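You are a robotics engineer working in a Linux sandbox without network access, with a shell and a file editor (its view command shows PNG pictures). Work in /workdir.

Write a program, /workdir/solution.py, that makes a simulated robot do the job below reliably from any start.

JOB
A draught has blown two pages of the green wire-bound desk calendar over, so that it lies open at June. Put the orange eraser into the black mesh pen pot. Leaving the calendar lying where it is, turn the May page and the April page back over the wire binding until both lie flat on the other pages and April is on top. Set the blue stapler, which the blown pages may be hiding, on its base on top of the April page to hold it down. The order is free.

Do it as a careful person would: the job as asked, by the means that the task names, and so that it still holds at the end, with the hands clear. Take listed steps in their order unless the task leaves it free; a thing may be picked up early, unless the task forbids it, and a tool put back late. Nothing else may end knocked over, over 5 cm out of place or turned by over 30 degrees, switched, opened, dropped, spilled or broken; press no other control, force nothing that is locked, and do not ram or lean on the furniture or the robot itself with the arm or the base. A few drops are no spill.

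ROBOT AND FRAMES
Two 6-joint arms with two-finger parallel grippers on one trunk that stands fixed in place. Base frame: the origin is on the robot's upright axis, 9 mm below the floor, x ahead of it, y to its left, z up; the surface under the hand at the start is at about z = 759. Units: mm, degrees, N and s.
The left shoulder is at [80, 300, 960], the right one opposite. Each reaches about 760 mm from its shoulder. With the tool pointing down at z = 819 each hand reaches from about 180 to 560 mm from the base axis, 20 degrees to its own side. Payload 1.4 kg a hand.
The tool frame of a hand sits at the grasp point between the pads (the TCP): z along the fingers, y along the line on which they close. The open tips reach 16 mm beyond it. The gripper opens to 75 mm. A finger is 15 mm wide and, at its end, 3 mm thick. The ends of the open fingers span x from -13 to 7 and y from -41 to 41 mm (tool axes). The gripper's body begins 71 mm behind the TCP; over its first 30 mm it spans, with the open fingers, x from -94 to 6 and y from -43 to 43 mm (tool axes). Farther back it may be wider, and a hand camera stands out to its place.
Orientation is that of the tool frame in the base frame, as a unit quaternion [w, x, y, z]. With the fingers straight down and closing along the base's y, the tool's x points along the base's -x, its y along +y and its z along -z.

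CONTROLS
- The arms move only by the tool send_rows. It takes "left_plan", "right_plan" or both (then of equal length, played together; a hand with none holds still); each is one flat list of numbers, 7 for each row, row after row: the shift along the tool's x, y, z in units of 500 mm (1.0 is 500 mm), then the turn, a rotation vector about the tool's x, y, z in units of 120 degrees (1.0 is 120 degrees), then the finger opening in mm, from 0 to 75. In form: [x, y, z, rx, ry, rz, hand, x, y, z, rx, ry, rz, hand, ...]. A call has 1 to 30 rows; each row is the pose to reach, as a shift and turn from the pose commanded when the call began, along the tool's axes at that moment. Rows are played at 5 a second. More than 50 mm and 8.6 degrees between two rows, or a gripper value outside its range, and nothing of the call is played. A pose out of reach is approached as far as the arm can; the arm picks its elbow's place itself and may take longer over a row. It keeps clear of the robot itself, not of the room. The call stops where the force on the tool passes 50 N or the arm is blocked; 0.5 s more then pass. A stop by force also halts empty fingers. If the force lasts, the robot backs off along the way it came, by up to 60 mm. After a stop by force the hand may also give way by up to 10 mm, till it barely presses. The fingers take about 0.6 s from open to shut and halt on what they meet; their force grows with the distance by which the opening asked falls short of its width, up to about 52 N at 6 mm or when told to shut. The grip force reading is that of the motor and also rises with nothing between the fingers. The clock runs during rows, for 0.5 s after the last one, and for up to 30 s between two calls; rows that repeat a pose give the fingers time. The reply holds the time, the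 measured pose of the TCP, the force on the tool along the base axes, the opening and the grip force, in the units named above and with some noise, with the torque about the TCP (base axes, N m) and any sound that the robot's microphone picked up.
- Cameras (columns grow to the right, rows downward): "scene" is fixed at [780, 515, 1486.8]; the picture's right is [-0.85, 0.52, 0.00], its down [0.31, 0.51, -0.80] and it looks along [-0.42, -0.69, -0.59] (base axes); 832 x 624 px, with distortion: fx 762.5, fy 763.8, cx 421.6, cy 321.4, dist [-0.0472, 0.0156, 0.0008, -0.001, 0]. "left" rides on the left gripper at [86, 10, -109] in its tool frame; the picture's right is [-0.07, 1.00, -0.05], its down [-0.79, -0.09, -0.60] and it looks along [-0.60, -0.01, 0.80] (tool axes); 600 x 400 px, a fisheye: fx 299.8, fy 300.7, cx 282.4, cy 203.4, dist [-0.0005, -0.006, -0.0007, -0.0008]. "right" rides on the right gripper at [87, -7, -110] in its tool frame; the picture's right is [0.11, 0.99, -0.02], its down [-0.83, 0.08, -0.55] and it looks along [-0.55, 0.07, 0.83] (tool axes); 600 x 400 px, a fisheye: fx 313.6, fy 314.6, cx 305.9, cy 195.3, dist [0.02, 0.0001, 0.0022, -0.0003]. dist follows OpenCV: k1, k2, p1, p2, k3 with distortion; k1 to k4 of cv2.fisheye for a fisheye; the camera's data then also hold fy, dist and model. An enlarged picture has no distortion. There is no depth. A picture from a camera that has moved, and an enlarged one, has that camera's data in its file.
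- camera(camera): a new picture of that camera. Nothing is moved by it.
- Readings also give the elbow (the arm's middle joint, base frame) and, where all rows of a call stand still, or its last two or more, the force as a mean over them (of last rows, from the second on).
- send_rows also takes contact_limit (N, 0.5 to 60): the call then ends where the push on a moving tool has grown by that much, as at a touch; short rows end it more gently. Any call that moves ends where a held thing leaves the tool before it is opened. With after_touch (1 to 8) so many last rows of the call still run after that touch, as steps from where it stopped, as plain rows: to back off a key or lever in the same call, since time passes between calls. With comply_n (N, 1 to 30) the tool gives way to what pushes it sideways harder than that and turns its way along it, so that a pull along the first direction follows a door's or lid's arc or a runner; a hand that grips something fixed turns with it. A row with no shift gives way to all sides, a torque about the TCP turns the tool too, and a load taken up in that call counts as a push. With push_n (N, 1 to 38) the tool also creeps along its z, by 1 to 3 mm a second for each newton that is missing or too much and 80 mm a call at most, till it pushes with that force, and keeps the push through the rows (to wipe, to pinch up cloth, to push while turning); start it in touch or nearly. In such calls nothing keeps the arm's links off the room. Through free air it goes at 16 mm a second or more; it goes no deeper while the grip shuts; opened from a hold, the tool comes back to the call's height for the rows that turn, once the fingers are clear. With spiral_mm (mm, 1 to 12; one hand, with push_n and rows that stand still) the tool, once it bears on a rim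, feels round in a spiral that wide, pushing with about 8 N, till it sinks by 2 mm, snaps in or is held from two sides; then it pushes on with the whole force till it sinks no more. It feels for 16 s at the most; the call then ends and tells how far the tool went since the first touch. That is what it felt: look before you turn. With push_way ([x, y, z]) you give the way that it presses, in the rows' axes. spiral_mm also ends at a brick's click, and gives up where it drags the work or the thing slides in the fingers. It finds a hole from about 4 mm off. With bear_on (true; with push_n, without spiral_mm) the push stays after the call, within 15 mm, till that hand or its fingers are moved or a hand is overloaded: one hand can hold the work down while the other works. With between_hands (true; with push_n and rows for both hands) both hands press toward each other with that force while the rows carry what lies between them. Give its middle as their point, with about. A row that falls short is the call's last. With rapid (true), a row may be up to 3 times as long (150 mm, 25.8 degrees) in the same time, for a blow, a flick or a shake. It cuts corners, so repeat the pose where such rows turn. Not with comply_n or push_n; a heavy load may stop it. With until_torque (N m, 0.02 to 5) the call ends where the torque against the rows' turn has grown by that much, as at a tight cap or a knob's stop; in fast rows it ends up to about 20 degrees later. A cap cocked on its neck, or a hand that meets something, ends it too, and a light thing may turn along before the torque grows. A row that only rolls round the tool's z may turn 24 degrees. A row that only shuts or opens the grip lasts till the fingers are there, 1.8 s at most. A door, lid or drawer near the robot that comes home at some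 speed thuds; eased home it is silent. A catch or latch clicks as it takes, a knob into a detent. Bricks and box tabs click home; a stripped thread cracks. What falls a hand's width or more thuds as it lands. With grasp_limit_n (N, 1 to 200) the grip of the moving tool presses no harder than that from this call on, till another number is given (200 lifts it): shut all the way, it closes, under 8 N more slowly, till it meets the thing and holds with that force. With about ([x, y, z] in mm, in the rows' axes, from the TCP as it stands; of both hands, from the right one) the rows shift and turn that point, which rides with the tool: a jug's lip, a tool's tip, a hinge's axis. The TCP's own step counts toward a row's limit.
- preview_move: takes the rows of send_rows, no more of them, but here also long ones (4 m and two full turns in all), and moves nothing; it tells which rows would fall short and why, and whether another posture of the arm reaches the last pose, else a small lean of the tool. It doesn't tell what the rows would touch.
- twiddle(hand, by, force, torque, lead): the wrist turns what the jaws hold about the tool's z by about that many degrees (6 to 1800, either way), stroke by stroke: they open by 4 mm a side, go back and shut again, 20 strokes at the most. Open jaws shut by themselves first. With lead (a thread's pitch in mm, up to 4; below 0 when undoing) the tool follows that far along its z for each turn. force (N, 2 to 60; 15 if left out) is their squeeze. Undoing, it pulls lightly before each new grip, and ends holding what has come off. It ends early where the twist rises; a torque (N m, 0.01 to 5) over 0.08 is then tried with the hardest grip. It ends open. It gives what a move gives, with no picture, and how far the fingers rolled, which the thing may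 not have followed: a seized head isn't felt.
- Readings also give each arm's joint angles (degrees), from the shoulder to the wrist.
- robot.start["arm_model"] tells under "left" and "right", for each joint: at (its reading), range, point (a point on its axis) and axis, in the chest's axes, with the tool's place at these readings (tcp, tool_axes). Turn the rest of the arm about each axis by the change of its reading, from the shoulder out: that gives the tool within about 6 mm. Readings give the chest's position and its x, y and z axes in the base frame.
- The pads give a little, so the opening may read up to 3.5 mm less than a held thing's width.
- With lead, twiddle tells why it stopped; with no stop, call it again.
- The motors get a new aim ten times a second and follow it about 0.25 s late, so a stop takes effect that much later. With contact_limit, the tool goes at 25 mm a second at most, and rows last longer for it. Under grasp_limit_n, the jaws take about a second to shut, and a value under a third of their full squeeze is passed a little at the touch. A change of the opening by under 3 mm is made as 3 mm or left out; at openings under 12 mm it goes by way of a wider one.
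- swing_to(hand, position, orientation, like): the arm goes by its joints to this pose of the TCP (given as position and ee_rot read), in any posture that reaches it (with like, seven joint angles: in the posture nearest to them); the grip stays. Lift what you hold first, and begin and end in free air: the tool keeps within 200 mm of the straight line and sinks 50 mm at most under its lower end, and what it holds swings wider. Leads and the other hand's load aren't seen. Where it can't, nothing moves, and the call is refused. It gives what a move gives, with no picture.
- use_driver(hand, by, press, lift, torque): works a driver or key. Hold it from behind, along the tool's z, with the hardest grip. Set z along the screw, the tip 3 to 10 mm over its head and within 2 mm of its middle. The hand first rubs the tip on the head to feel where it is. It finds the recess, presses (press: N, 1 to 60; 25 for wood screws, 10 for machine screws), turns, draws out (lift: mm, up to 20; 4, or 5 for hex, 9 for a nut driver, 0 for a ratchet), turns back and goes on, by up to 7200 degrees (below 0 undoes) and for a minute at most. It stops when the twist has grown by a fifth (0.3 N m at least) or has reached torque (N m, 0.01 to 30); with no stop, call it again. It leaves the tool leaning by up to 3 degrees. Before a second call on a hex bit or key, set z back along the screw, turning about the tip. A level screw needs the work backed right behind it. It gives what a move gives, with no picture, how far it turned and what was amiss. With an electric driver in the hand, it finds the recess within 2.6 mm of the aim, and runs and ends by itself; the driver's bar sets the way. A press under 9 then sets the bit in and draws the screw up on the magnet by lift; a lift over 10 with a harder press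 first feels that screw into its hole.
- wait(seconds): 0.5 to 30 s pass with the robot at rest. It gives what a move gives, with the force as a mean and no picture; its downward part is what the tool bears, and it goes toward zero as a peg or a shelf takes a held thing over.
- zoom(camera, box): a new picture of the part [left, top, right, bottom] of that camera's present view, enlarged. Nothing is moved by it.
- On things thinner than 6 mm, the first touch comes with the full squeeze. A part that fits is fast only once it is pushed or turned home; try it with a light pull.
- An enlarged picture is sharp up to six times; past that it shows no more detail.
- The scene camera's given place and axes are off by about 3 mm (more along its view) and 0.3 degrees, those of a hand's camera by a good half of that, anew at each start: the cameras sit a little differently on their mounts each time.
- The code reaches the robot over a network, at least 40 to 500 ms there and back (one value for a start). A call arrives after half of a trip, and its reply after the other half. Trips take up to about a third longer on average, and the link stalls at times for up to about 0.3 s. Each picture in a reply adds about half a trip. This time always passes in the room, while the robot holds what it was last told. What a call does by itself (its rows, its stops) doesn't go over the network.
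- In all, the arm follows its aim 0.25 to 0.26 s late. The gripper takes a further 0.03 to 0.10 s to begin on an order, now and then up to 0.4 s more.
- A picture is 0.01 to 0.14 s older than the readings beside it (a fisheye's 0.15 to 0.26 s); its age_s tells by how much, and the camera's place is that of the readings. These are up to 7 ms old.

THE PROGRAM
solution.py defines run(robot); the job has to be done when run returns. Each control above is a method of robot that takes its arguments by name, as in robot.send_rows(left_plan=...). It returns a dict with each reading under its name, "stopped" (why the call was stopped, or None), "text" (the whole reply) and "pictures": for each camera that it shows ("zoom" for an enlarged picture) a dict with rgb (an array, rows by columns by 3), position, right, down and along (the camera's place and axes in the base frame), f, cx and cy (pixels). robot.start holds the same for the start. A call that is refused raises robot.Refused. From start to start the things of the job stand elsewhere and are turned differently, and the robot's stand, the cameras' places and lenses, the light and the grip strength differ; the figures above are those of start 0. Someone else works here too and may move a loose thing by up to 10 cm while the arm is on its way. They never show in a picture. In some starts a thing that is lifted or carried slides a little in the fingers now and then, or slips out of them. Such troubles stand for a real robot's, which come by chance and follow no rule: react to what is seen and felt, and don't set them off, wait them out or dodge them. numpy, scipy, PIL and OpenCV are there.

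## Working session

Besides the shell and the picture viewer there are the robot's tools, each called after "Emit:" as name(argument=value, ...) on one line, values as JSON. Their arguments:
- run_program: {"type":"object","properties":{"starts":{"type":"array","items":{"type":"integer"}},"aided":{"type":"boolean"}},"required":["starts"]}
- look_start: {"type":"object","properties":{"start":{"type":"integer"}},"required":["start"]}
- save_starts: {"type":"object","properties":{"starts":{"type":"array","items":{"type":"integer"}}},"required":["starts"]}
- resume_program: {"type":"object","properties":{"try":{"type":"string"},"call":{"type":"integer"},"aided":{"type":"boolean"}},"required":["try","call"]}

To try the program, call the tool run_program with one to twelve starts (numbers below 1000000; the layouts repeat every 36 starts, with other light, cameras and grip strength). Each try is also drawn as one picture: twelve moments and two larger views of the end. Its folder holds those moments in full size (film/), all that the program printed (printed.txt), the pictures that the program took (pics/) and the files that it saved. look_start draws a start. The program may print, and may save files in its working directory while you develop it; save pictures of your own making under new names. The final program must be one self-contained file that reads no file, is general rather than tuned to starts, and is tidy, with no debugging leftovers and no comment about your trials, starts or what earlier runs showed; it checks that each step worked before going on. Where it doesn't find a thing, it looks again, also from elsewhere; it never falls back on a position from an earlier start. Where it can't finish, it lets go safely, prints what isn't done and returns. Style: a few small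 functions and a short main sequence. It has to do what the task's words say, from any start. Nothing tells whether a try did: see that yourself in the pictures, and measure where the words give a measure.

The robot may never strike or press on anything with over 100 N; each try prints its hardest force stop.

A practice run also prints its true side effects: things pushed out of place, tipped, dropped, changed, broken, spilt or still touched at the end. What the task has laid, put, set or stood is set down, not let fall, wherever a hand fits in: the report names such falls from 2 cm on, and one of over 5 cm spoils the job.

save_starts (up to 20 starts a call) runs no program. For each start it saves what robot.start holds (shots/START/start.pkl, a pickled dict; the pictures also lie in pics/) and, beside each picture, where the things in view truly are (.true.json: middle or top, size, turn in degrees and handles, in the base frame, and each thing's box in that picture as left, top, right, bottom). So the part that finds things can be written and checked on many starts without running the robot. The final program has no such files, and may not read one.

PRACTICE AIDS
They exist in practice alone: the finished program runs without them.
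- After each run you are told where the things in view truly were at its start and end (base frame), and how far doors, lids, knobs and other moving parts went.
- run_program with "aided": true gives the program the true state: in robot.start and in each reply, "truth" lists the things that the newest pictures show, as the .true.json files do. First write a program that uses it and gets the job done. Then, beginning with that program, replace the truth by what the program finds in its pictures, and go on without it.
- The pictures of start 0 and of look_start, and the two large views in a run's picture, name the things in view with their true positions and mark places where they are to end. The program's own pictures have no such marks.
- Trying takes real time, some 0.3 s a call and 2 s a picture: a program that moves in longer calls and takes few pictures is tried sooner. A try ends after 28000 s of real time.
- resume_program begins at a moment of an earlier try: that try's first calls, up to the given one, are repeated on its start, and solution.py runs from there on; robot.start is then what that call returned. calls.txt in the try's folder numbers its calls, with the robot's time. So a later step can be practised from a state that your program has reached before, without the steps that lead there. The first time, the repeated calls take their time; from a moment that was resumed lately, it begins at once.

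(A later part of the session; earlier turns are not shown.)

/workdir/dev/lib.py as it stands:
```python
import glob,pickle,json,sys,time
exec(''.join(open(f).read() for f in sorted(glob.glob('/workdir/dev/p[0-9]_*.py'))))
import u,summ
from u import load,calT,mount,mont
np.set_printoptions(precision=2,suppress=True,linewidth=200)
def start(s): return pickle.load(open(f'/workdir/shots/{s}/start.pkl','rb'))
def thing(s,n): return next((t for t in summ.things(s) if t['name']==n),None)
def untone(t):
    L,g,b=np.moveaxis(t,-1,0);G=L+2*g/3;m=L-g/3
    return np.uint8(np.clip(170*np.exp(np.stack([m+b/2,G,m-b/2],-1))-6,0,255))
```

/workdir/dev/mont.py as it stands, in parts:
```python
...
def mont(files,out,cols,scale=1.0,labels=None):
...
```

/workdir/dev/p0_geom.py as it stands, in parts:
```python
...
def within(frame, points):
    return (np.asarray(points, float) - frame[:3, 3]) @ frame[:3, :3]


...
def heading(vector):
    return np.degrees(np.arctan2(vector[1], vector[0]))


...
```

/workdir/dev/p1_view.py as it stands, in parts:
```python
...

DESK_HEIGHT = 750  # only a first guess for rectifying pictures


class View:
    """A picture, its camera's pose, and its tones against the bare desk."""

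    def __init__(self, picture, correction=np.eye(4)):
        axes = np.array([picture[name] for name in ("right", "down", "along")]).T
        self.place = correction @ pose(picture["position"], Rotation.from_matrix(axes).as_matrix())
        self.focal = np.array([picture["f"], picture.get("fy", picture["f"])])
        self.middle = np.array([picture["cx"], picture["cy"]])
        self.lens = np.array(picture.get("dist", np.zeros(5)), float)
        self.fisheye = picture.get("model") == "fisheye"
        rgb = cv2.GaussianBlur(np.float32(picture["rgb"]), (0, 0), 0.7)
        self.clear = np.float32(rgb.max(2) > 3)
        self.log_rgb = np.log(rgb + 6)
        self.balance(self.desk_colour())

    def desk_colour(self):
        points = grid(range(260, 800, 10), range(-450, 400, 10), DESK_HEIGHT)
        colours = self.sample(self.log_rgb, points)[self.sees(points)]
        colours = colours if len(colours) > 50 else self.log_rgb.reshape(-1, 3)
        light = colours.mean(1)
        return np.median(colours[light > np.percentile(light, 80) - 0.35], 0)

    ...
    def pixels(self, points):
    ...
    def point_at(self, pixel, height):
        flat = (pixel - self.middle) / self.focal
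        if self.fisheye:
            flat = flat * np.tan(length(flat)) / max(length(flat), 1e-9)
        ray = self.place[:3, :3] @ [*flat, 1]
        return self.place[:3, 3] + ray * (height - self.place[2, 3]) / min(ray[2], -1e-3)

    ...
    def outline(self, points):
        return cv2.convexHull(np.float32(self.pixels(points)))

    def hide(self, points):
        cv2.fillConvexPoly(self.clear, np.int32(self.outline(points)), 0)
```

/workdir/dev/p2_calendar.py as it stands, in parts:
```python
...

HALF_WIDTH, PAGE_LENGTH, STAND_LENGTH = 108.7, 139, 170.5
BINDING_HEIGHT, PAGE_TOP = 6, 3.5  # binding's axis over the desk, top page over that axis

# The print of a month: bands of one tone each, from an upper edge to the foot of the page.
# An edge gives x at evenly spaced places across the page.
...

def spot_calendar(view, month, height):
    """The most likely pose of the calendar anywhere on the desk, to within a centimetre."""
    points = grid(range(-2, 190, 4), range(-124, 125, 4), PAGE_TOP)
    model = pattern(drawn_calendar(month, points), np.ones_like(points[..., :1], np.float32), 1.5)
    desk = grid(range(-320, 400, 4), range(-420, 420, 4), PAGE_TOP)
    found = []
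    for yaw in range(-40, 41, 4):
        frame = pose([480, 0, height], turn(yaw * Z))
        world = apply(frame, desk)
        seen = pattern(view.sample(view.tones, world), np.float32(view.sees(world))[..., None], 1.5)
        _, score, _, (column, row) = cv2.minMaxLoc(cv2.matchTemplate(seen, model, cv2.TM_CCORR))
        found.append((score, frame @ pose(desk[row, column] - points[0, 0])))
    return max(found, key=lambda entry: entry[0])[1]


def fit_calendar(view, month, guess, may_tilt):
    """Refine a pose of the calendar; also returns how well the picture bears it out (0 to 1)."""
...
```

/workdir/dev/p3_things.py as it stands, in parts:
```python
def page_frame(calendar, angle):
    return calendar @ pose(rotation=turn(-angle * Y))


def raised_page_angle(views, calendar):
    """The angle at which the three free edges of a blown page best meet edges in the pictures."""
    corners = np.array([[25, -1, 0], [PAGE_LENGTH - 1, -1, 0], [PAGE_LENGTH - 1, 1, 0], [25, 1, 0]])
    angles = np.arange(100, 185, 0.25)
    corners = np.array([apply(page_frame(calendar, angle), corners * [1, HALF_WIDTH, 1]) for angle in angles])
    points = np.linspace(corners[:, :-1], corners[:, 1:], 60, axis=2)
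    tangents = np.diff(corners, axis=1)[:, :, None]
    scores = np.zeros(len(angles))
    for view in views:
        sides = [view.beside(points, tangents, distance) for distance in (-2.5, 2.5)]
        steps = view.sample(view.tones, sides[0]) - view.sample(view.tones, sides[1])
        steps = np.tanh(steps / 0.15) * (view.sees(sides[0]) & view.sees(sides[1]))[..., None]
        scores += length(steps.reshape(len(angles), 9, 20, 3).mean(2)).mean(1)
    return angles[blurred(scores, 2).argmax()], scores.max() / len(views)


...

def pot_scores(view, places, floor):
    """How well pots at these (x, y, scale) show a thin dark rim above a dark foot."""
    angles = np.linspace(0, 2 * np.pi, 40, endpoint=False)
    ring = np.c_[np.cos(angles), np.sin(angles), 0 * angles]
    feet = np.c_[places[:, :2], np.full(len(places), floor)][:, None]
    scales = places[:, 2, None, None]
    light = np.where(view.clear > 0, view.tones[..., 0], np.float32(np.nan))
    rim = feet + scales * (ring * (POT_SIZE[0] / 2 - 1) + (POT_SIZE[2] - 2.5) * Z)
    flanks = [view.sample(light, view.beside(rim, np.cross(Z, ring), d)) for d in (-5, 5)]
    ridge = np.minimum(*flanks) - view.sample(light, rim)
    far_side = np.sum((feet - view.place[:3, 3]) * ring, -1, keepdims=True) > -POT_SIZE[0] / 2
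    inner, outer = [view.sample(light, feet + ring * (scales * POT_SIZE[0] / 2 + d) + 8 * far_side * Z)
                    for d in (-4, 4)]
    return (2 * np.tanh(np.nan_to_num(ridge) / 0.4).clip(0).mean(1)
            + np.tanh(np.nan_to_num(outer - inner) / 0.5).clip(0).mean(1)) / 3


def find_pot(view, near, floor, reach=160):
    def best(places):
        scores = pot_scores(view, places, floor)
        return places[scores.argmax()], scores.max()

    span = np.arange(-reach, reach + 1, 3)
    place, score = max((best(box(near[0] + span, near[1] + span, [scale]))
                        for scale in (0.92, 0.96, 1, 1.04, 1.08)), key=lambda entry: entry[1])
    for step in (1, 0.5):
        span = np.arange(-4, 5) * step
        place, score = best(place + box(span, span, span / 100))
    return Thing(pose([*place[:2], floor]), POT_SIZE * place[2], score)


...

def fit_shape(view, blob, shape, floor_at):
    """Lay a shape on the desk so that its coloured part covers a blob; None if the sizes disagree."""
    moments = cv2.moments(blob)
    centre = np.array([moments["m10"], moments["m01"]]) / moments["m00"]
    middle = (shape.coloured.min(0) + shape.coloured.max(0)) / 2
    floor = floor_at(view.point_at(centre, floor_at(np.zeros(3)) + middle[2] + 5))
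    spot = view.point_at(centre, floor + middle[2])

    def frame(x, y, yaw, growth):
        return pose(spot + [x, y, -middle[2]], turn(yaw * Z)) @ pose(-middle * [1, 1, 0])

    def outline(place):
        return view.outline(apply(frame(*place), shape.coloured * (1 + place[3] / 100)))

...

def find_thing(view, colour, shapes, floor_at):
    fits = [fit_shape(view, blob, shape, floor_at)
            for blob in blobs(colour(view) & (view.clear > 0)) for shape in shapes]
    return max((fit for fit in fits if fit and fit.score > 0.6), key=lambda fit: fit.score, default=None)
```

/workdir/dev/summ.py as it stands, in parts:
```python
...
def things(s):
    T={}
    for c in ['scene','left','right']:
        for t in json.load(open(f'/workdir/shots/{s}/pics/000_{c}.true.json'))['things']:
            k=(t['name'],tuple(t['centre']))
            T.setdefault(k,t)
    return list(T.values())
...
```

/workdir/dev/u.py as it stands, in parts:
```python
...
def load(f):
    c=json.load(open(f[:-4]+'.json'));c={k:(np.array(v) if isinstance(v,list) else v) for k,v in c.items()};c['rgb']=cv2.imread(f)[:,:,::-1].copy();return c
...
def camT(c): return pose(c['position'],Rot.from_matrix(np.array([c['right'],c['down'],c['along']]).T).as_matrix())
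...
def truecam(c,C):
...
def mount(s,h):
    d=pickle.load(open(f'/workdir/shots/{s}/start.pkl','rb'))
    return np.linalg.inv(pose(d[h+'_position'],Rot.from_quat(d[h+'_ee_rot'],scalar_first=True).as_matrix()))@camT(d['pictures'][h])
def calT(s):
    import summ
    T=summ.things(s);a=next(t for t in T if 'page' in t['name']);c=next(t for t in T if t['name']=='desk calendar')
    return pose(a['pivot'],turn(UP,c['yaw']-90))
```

View /workdir/dev/m1.png

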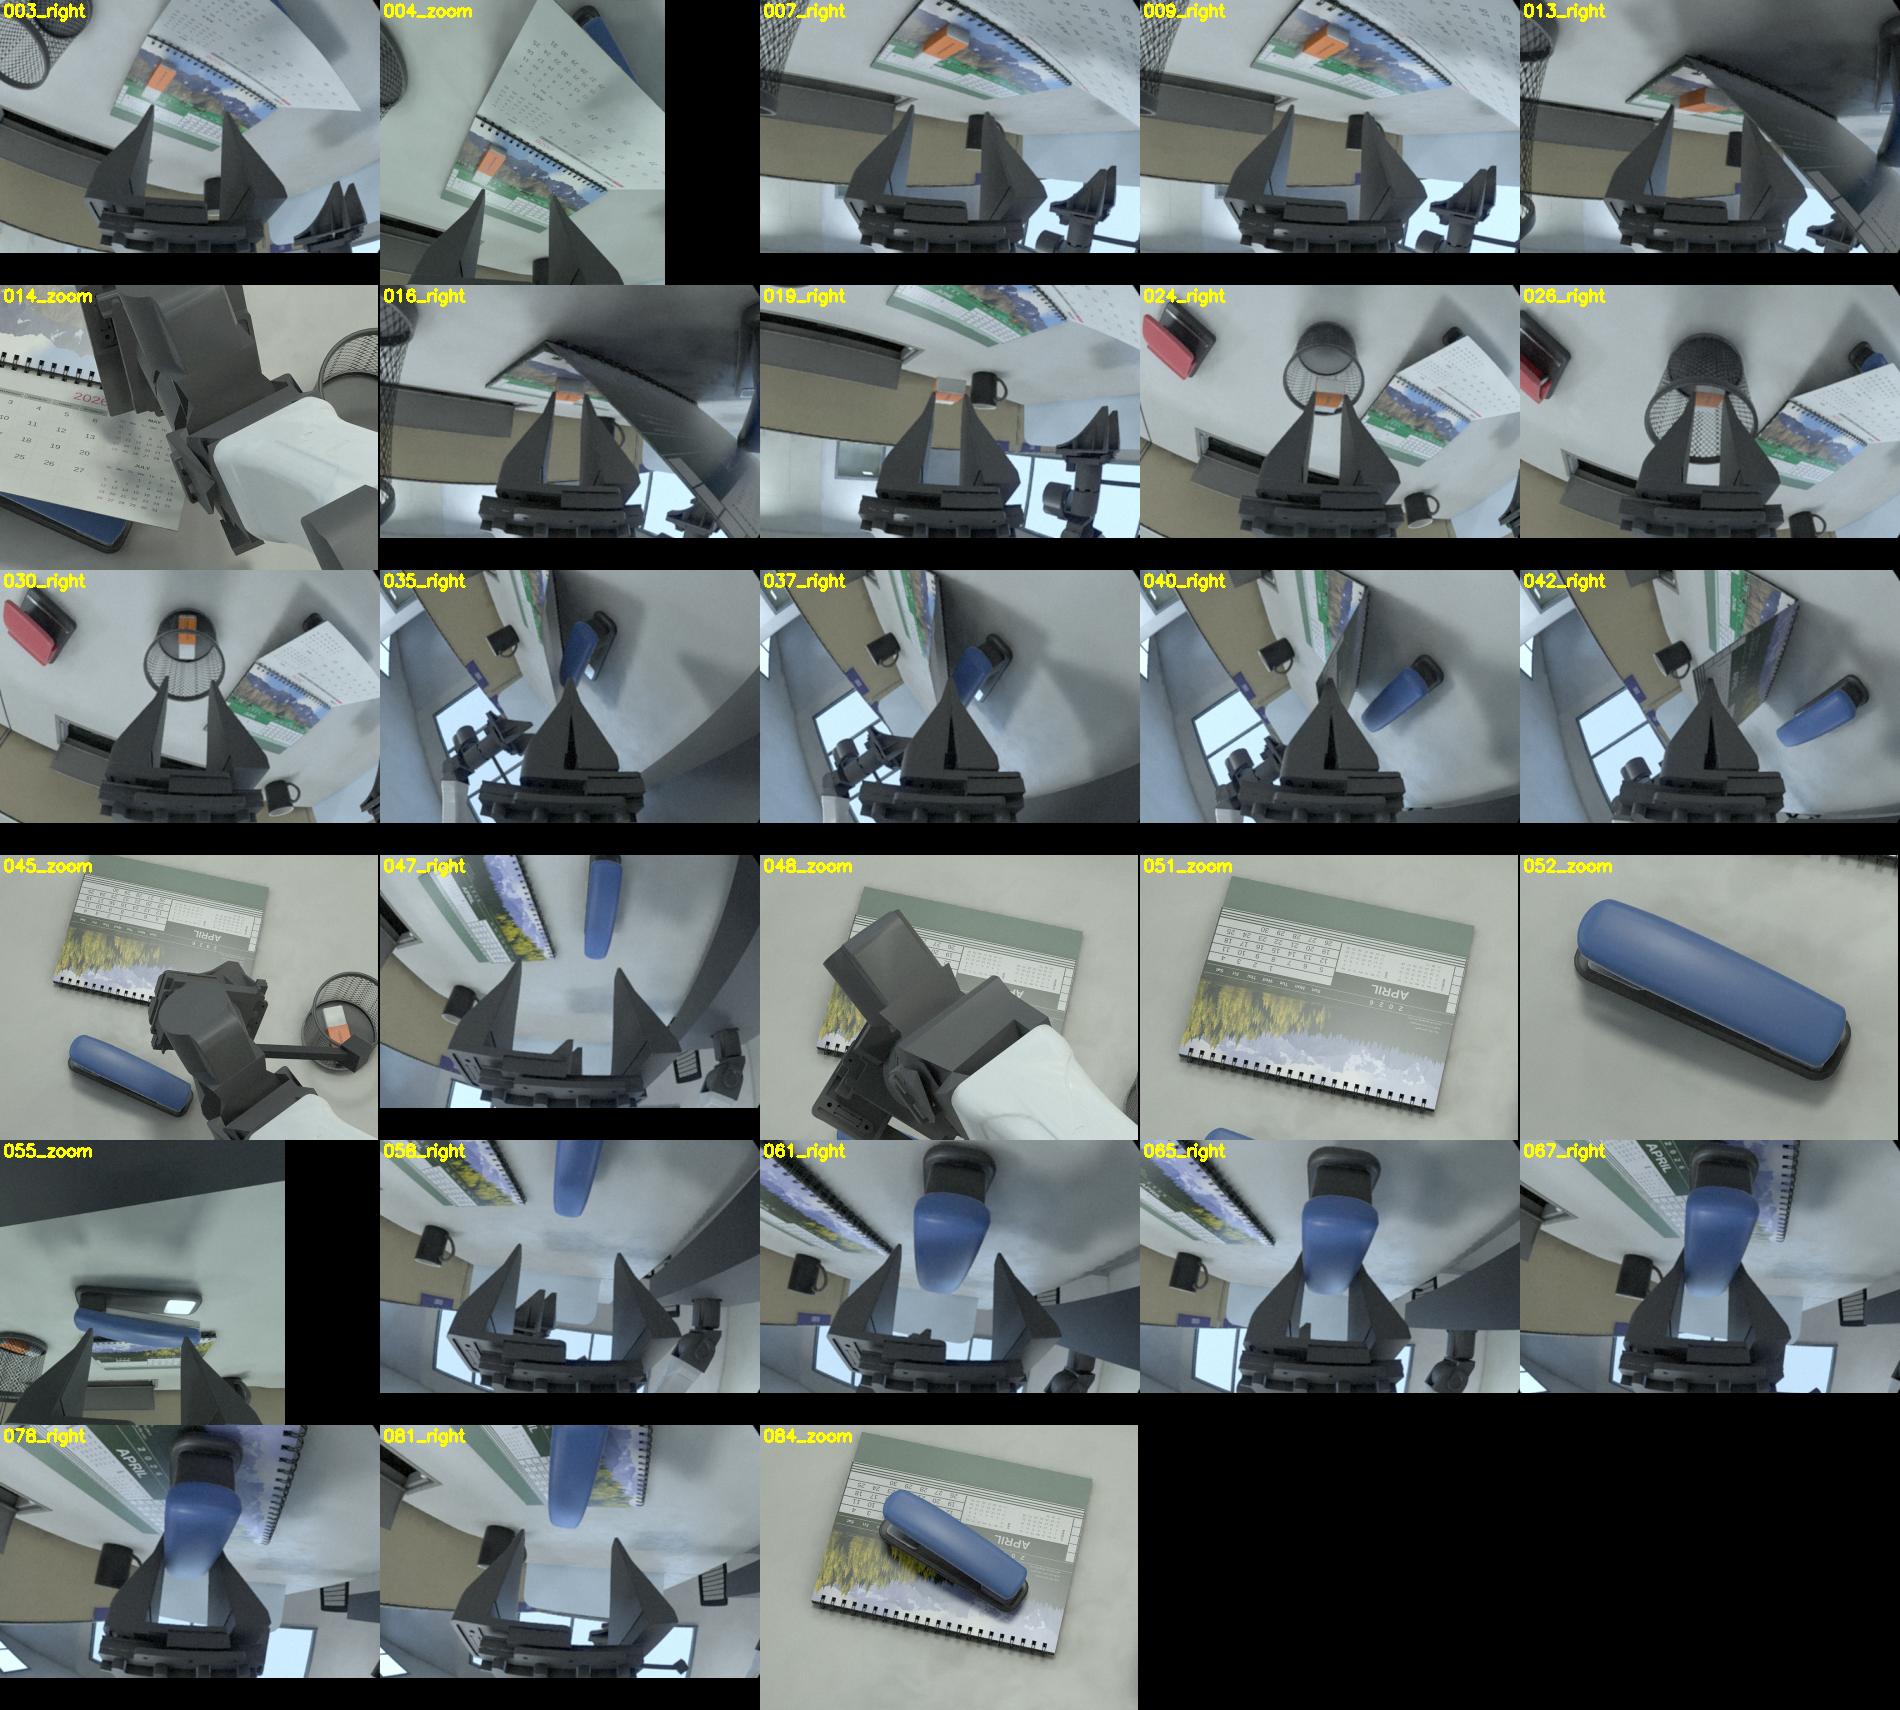

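View /workdir/runs/008_start3/film.png

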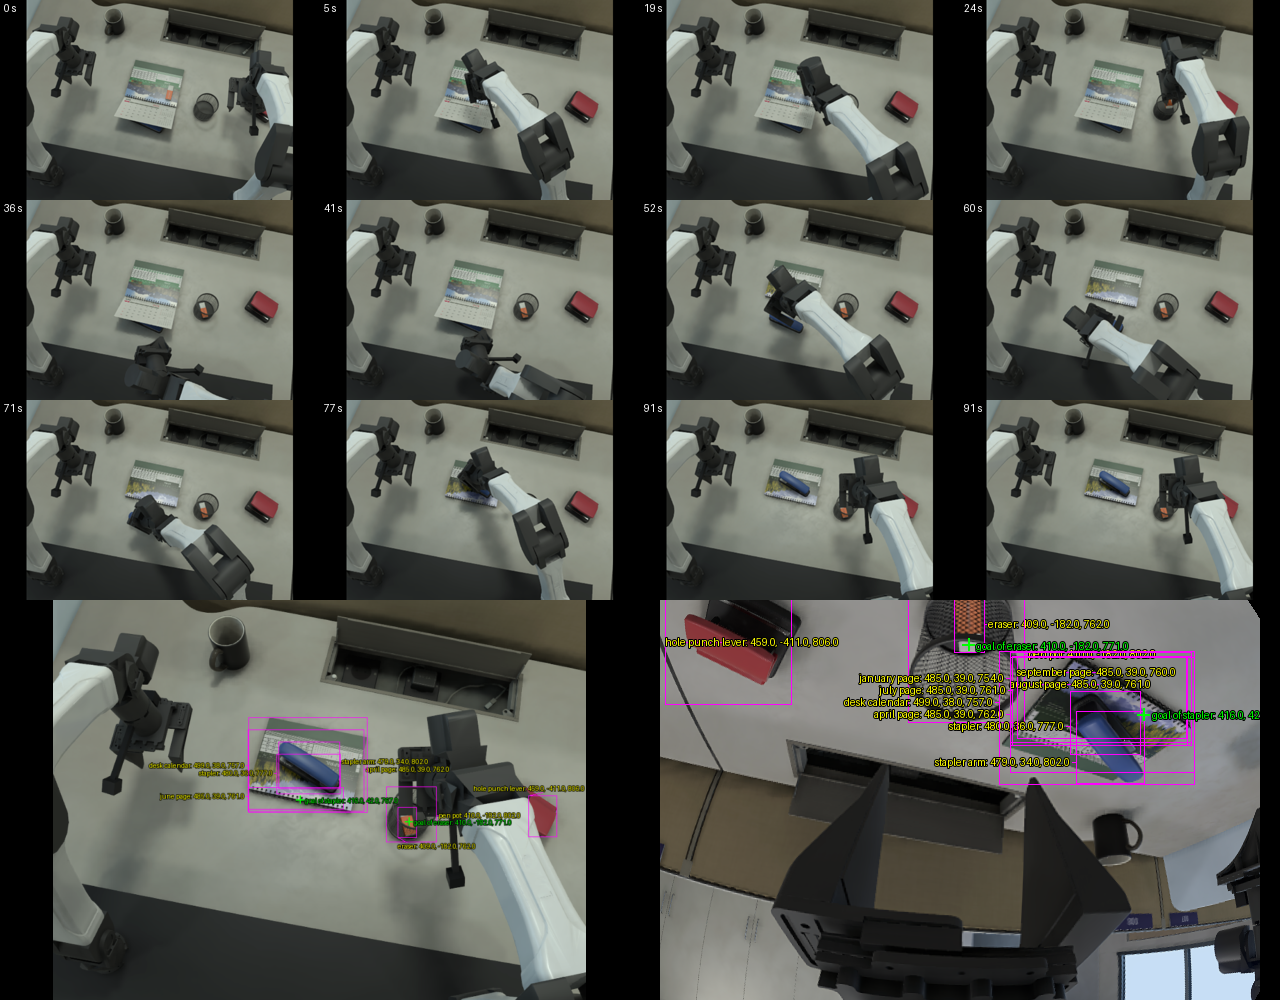

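```bash
cd /workdir/dev; export OMP_NUM_THREADS=1 OPENBLAS_NUM_THREADS=1; cat > t_lay.py <<'E'
from lib import *
np.set_printoptions(precision=0)
d=start(3)
for h in ('right','left'):
    m=d['arm_model'][h]
    for k in m: print(h,k,m[k])
print([k for k in d], d['pictures']['right'].keys())
for s in range(36):
    C=calT(s)
    o=[]
    for t in summ.things(s)+summ.things(s+36)+summ.things(s+72):
        if t['name'] not in('lid','eraser','pen pot','stapler','stapler arm','desk calendar','hole punch lever') and 'page' not in t['name'] and 'foot_top_z' in t:
            p=within(C,t['centre']);h=t['foot_top_z'][1]-C[2,3]+6
            if h>90:o.append((int(p[0]),int(p[1]),int(h)))
    print(s,C[:2,3],round(heading(C[:3,0])),round(heading(calT(s+36)[:3,0])),calT(s+36)[:2,3],sorted(set(o),key=lambda p:abs(p[1]))[:4])
E
python3 t_lay.py
```

```text
right at [0.33, 26.84, 0.0, 93.4, 60.59, 90.44, -0.27]
right range [[-148.0, 173.0], [-88.0, 118.0], [0.0, 0.0], [2.0, 175.0], [-88.0, 88.0], [2.0, 178.0], [-118.0, 118.0]]
right point [[60.0, -300.0, -40.9], [80.0, -299.9, 0.0], [80.0, -299.9, 0.0], [199.2, -299.2, 235.6], [441.1, -297.8, 164.0], [479.5, -297.6, 89.5], [439.5, -298.1, 54.7]]
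right axis [[0.0, 0.0, 1.0], [-0.0057, 1.0, 0.0], [0.0, 0.0, 0.0], [-0.0057, 1.0, 0.0], [-0.0057, 1.0, 0.0], [-0.9999, -0.0057, 0.0144], [-0.0143, -0.0077, -0.9999]]
right slides [False, False, False, False, False, False, False]
right tcp [393.6, -299.6, -75.6]
right tool_axes [[-0.9998, -0.0104, 0.0144], [-0.0105, 0.9999, -0.0075], [-0.0143, -0.0077, -0.9999]]
left at [0.3, 26.74, 0.0, 93.14, 60.1, 89.45, -0.34]
left range [[-148.0, 173.0], [-88.0, 118.0], [0.0, 0.0], [2.0, 175.0], [-88.0, 88.0], [2.0, 178.0], [-118.0, 118.0]]
left point [[60.0, 300.0, -40.9], [80.0, 299.9, 0.0], [80.0, 299.9, 0.0], [198.8, 299.3, 235.8], [441.1, 298.0, 165.7], [480.6, 297.8, 91.8], [441.1, 297.7, 56.4]]
left axis [[0.0, 0.0, -1.0], [0.0052, 1.0, 0.0], [0.0, 0.0, 0.0], [0.0052, 1.0, 0.0], [0.0052, 1.0, 0.0], [1.0, -0.0052, 0.0004], [-0.0004, 0.0096, 1.0]]
left slides [False, False, False, False, False, False, False]
left tcp [397.2, 296.9, -74.6]
left tool_axes [[-0.9999, 0.0112, -0.0005], [0.0112, 0.9999, -0.0096], [0.0004, -0.0096, -1.0]]
['stopped', 'text', 't', 'left_position', 'left_ee_rot', 'left_wrist_force', 'left_torque', 'left_opening', 'left_gripper_force', 'left_joint angles', 'left_elbow', 'right_position', 'right_ee_rot', 'right_wrist_force', 'right_torque', 'right_opening', 'right_gripper_force', 'right_joint angles', 'right_elbow', 'chest position', 'chest axes', 'pictures', 'arm_model'] dict_keys(['position', 'right', 'down', 'along', 'f', 'cx', 'cy', 'fy', 'dist', 'model', 'age_s', 'rgb'])
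0 [485. -42.] -5 -5 [485. -42.] [(181, -273, 213), (65, 281, 213)]
1 [511. -86.] -5 -5 [511. -86.] []
2 [557. 125.] 3 3 [557. 125.] []
3 [411.  38.] -3 -3 [411.  38.] []
4 [562. 112.] 4 4 [562. 112.] [(23, 211, 163), (-60, -411, 97)]
5 [492.  12.] -4 -4 [492.  12.] [(197, -281, 175)]
6 [538. 127.] -1 -1 [538. 127.] [(-94, 210, 213), (16, -392, 175)]
7 [464. -11.] 1 1 [464. -11.] [(181, 269, 213), (124, -349, 97)]
8 [547.  48.] -7 -7 [547.  48.] [(-129, 252, 213), (-60, -414, 175)]
9 [564. -37.] -6 -6 [564. -37.] []
10 [406.  54.] -6 -6 [406.  54.] [(137, 253, 97)]
11 [522.   3.] 4 4 [522.   3.] [(236, 225, 175)]
12 [398.  24.] -1 -1 [398.  24.] []
13 [493. 104.] -5 -5 [494. 104.] [(52, 256, 213), (149, -339, 95)]
14 [433.  13.] -5 -5 [433.  13.] []
15 [392.  83.] 4 4 [392.  83.] [(162, -288, 213)]
16 [446.  96.] 7 7 [446.  96.] []
17 [443.  93.] 0 0 [443.  93.] [(179, 319, 163)]
18 [487. 133.] 4 4 [487. 133.] []
19 [460.  93.] 5 5 [460.  93.] []
20 [406.  29.] -1 0 [406.  29.] []
21 [421. -31.] -2 -2 [421. -31.] []
22 [499.  33.] 0 0 [499.  33.] [(164, 253, 213)]
23 [578. -68.] -4 -4 [578. -68.] []
24 [421.  59.] -5 -5 [421.  59.] [(23, 258, 97)]
25 [447.  14.] 3 3 [447.  14.] [(200, -349, 213)]
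26 [492. -86.] -6 -6 [492. -86.] []
27 [408.  58.] 7 7 [408.  58.] [(171, 318, 213)]
28 [540.  -1.] -7 -7 [540.  -1.] [(-67, 253, 97), (209, -307, 163), (48, -413, 95)]
29 [548. -42.] -4 -4 [548. -42.] [(128, 249, 213), (112, -366, 213)]
30 [494.  71.] 3 3 [494.  71.] [(226, 266, 213)]
31 [435.  56.] 6 6 [435.  56.] [(215, 248, 163), (214, 248, 163)]
32 [541.  63.] 3 3 [541.  63.] [(30, 248, 213), (-12, -453, 95)]
33 [441.  15.] 2 2 [441.  15.] []
34 [552.  95.] 6 6 [552.  95.] []
35 [474. -28.] -6 -6 [474. -28.] []
```

```bash
cd /workdir/dev; mkdir -p old; cp p[0-9]_*.py old/
cat > p0_geom.py <<'E'
"""Tidy the desk: eraser into the pen pot, calendar back to April, stapler on top.

Lengths are in mm, angles in degrees, poses are 4x4 matrices in the calendar's frame.
That frame sits in the middle of the wire binding: x runs across the lying pages,
y along the binding, z up. Cameras and arms learn where they stand in it by looking
at the calendar.
"""
from collections import namedtuple
from itertools import product

import cv2
import numpy as np
from numpy.linalg import inv
from scipy.optimize import least_squares, minimize
from scipy.spatial.transform import Rotation

X, Y, Z = np.eye(3)

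HALF_WIDTH, PAGE_LENGTH, STAND_LENGTH = 108.7, 139, 170.5
DESK, PAGE_TOP, BINDING_TOP = -6, 3.5, 7


class Stuck(Exception):
    """A step cannot be carried on."""


# ---------------------------------------------------------------- geometry

def turn(vector):
    return Rotation.from_rotvec(vector, degrees=True).as_matrix()


def pose(position=(0, 0, 0), rotation=np.eye(3)):
    result = np.zeros(rotation.shape[:-2] + (4, 4))
    result[..., :3, :3], result[..., :3, 3], result[..., 3, 3] = rotation, position, 1
    return result


def apply(frame, points):
    return np.asarray(points, float) @ frame[:3, :3].T + frame[:3, 3]


def within(frame, points):
    return (np.asarray(points, float) - frame[:3, 3]) @ frame[:3, :3]


def shifted(frame, shift):
    return pose(shift) @ frame


def gap(start, end):
    """Shift and rotation vector that lead from start to end."""
    rotation = Rotation.from_matrix(end[..., :3, :3] @ inv(start[..., :3, :3]))
    return end[..., :3, 3] - start[..., :3, 3], rotation.as_rotvec(degrees=True)


def heading(vector):
    return np.degrees(np.arctan2(vector[1], vector[0]))


def length(vectors):
    return np.linalg.norm(vectors, axis=-1)


def grid(xs, ys, z):
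    return np.stack(np.broadcast_arrays(*np.meshgrid(xs, ys, indexing="ij"), z), -1).astype(float)


def box(xs, ys, zs):
    return np.array(list(product(xs, ys, zs)), float)


def outside(points, low, high):
    """Distance of points from a box, negative within it."""
    beyond = np.maximum(low - points, points - high)
    return length(beyond.clip(0)) + beyond.max(-1).clip(None, 0)


def page_frame(angle):
    return pose(rotation=turn(-angle * Y))


def floor_under(point):
    return PAGE_TOP if -7 < point[0] < STAND_LENGTH and abs(point[1]) < HALF_WIDTH else DESK


E
python3 - <<'E'
import re
s=open('p1_view.py').read()
s=s.replace('''DESK_HEIGHT = 750  # only a first guess for rectifying pictures


''','')
s=s.replace("correction=np.eye(4)","correction")
s=s.replace("grid(range(260, 800, 10), range(-450, 400, 10), DESK_HEIGHT)","grid(range(-200, 320, 10), range(-450, 400, 10), DESK)")
open('p1_view.py','w').write(s)
s=open('p2_calendar.py').read()
s=s.replace('''HALF_WIDTH, PAGE_LENGTH, STAND_LENGTH = 108.7, 139, 170.5
BINDING_HEIGHT, PAGE_TOP = 6, 3.5  # binding's axis over the desk, top page over that axis

''','')
s=s.replace("def spot_calendar(view, month, height):","def spot_calendar(view, month):").replace("pose([480, 0, height], turn(yaw * Z))","pose(rotation=turn(yaw * Z))")
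open('p2_calendar.py','w').write(s)
s=open('p3_things.py').read()
s=s.replace('''def page_frame(calendar, angle):
    return calendar @ pose(rotation=turn(-angle * Y))


''','').replace("(views, calendar)","(views)").replace("page_frame(calendar, angle)","page_frame(angle)")
s=s.replace("shape, floor_at)","shape)").replace("shapes, floor_at)","shapes)").replace("floor_at(view.point_at(centre, floor_at(np.zeros(3)) + middle[2] + 5))","floor_under(view.point_at(centre, middle[2]))")
s=s.replace("pot_scores(view, places, floor)","pot_scores(view, places)").replace("np.full(len(places), floor)","np.full(len(places), DESK)").replace("near, floor, reach","near, reach").replace("[*place[:2], floor]","[*place[:2], DESK]")
open('p3_things.py','w').write(s)
E
cat > t_mask.py <<'E'
from lib import *
M=mount(3,'right');ims=[]
for f,op in (('003',55),('019',21.5),('040',0),('047',75)):
    c=load(f'../runs/008_start3/pics/{f}_right.png');v=View(c,np.eye(4));v.place=M
    im=np.uint8(255*(c['rgb'][:,:,::-1]/255)**.5).copy();w=op/2
    for s in (-1,1):
        P=np.vstack([box([-8,7],[s*w,s*(w+3)],[16]),box([-94,7],[s*w],[-71]),box([-30,7],[s*(w+30)],[-71])])
        cv2.polylines(im,[np.int32(v.outline(P))],True,(0,0,255))
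    cv2.polylines(im,[np.int32(v.outline(box([-94,7],np.linspace(-50,50,5),[-71,-130])))],True,(0,255,0))
    ims.append(cv2.resize(im,None,fx=1.4,fy=1.4))
mont(ims,'m1.png',2,1)
E
export OMP_NUM_THREADS=1 OPENBLAS_NUM_THREADS=1; python3 t_mask.py; cat mont.py; python3 -c "import scipy,numpy,cv2;print(scipy.__version__,numpy.__version__,cv2.__version__)"
```

```text
import sys,cv2,numpy as np
def mont(files,out,cols,scale=1.0,labels=None):
    ims=[cv2.imread(f) if isinstance(f,str) else f for f in files]
    ims=[cv2.resize(i,None,fx=scale,fy=scale,interpolation=cv2.INTER_AREA) for i in ims]
    h=max(i.shape[0] for i in ims);w=max(i.shape[1] for i in ims)
    rows=(len(ims)+cols-1)//cols
    M=np.zeros((rows*h,cols*w,3),np.uint8)
    for k,i in enumerate(ims):
        r,c=divmod(k,cols);M[r*h:r*h+i.shape[0],c*w:c*w+i.shape[1]]=i
        if labels: cv2.putText(M,str(labels[k]),(c*w+3,r*h+16),0,0.55,(0,255,255),2)
    cv2.imwrite(out,M)
1.16.1 2.3.5 4.12.0
```

View /workdir/dev/m1.png

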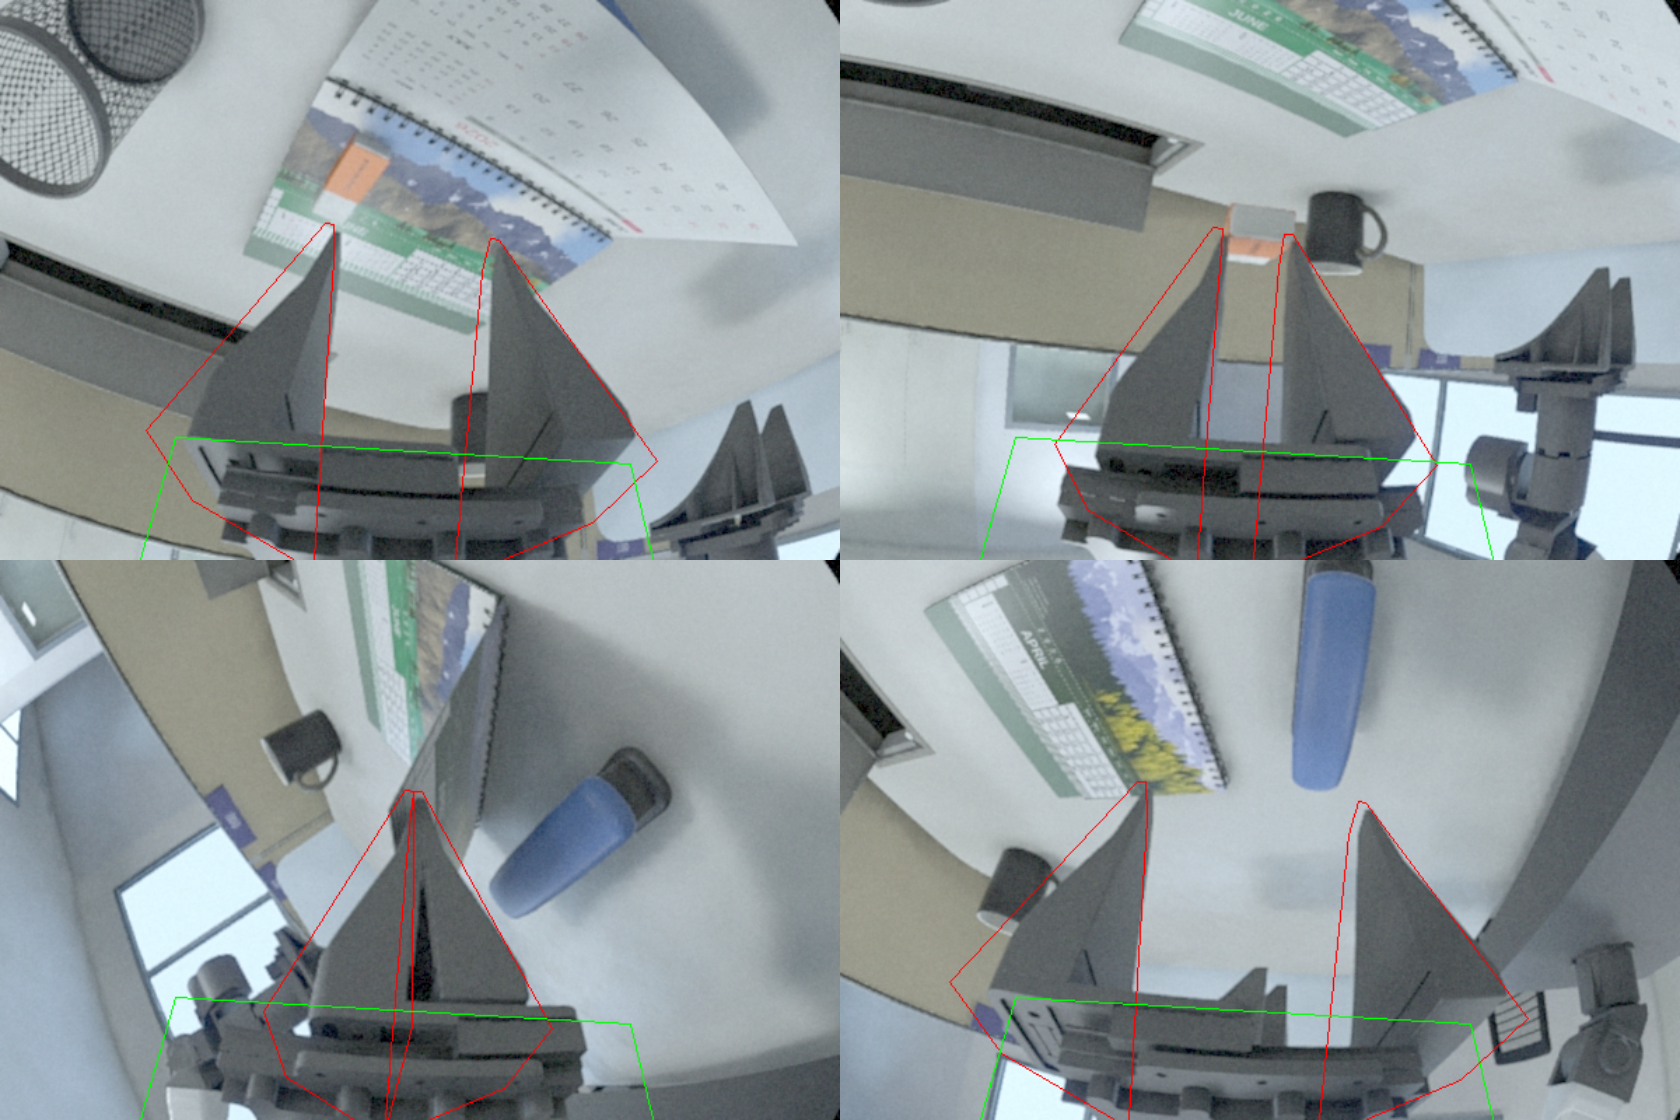

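```bash
cd /workdir/dev; cat > t_hand.py <<'E'
from lib import *
cv2.setNumThreads(1)
def hv(f,s,op):
    c=load(f);v=View(c,inv(calT(s)));T=v.place@inv(mount(s,'right'));w=op/2
    for k in (-1,1):
        v.hide(apply(T,np.vstack([box([-8,8],[k*(w-2),k*(w+5)],[17]),box([-94,7],[k*w],[-71]),box([-30,7],[k*(w+30)],[-71])])))
    v.hide(apply(T,box([-94,7],[-45,0,45],[-71,-130])))
    return c,v
def draw(im,v,P,col): cv2.polylines(im,[np.int32(v.pixels(P)*8)],True,col,1,cv2.LINE_AA,3)
def rectP(x0,x1,z): 
    c=np.array([[x0,-HALF_WIDTH,z],[x1,-HALF_WIDTH,z],[x1,HALF_WIDTH,z],[x0,HALF_WIDTH,z]]);return np.linspace(c,np.roll(c,-1,0),10,axis=1).reshape(-1,3)
if __name__=='__main__':
  ims=[]
  for f,op,mo in [('003',55,'June'),('007',55,'June'),('024',22,'June'),('030',32,'June'),('047',75,'April'),('058',75,'April'),('061',75,'April'),('081',70,'April'),('040',0,'June')]:
    c,v=hv(f'../runs/008_start3/pics/{f}_right.png',3,op);t=time.time()
    g=spot_calendar(v,mo);t1=time.time()-t
    F,q=fit_calendar(v,mo,g,True);F2,q2=fit_calendar(v,mo,np.eye(4),True)
    tc,n=u.truecam(c,calT(3)) if mo=='June' else (None,0)
    print(f,'spot',g[:2,3],'fit',*gap(np.eye(4),F),round(q,2),'| id',*gap(np.eye(4),F2),round(q2,2),round(t1,1),round(time.time()-t,1))
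    if q2>q:F=F2
    if max(q,q2)>.4:v.place=inv(F)@v.place
    else: v.place=v.place@K
    if f=='047':K=inv(F@v.place)@v.place
    if tc: print('   tcp err vs sift',*gap(inv(calT(3))@u.camT(tc)@inv(mount(3,'right')),v.place@inv(mount(3,'right'))),n)
    im=np.uint8(255*(c['rgb'][:,:,::-1]/255)**.7).copy();draw(im,v,rectP(0,PAGE_LENGTH,3),(0,0,255))
    for nm,col,sh in (('eraser',orange,ERASER_SHAPES),('stapler',deep_blue,STAPLER_SHAPES)):
        cv2.drawContours(im,cv2.findContours(np.uint8(col(v)),1,1)[0],-1,(0,255,0))
        e=find_thing(v,col,sh)
        if e:
            print('   ',nm,e.frame[:3,3],round(heading(e.frame[:3,0])),e.size,round(e.score,2),'true',within(calT(3),thing(3,nm)['centre']),thing(3,nm)['yaw']+3)
            cv2.polylines(im,[np.int32(v.outline(apply(e.frame,sh[0].coloured*e.size[0]/sh[0].size[0])))],True,(255,0,255))
    p=find_pot(v,(10,-220),100);print('    pot',p.frame[:3,3],p.size,round(p.score,2),'page',raised_page_angle([v]))
    ims.append(im)
  mont(ims,'m1.png',3,1)
E
export OMP_NUM_THREADS=1 OPENBLAS_NUM_THREADS=1; python3 t_hand.py
```

```text
003 spot [-18. -20.] fit [ -6.71 -11.13  -4.14] [-1.65  4.72 -0.45] 0.67 | id [ -5.97 -10.6   -5.43] [-1.2   4.51  0.06] 0.65 0.3 2.1
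   tcp err vs sift [-0.86  1.52 -0.76] [-0.28 -0.74 -0.47] 58
    eraser [ 56.37 -69.82   3.5 ] -4 [60.15 21.34 11.64] 0.82 true [ 50.7  -69.44  10.  ] 0.0
    stapler [ -3.89 -12.12   3.5 ] 93 [143.46  36.34  53.56] 0.83 true [-90.88  -4.76  10.  ] -101.0
    pot [  11.  -218.5   -6. ] [80.59 80.59 98.5 ] 0.59 page (np.float64(143.5), np.float64(0.724686861038208))
007 spot [  62.71 -180.06] fit [  64.28 -192.85    8.36] [ 2.28  4.44 10.46] 0.09 | id [-20.09  -5.15   8.3 ] [-2.49 -5.99 -2.13] 0.13 0.3 1.9Traceback (most recent call last):
  File "/workdir/dev/t_hand.py", line 22, in <module>
    else: v.place=v.place@K
                          ^
NameError: name 'K' is not defined
```

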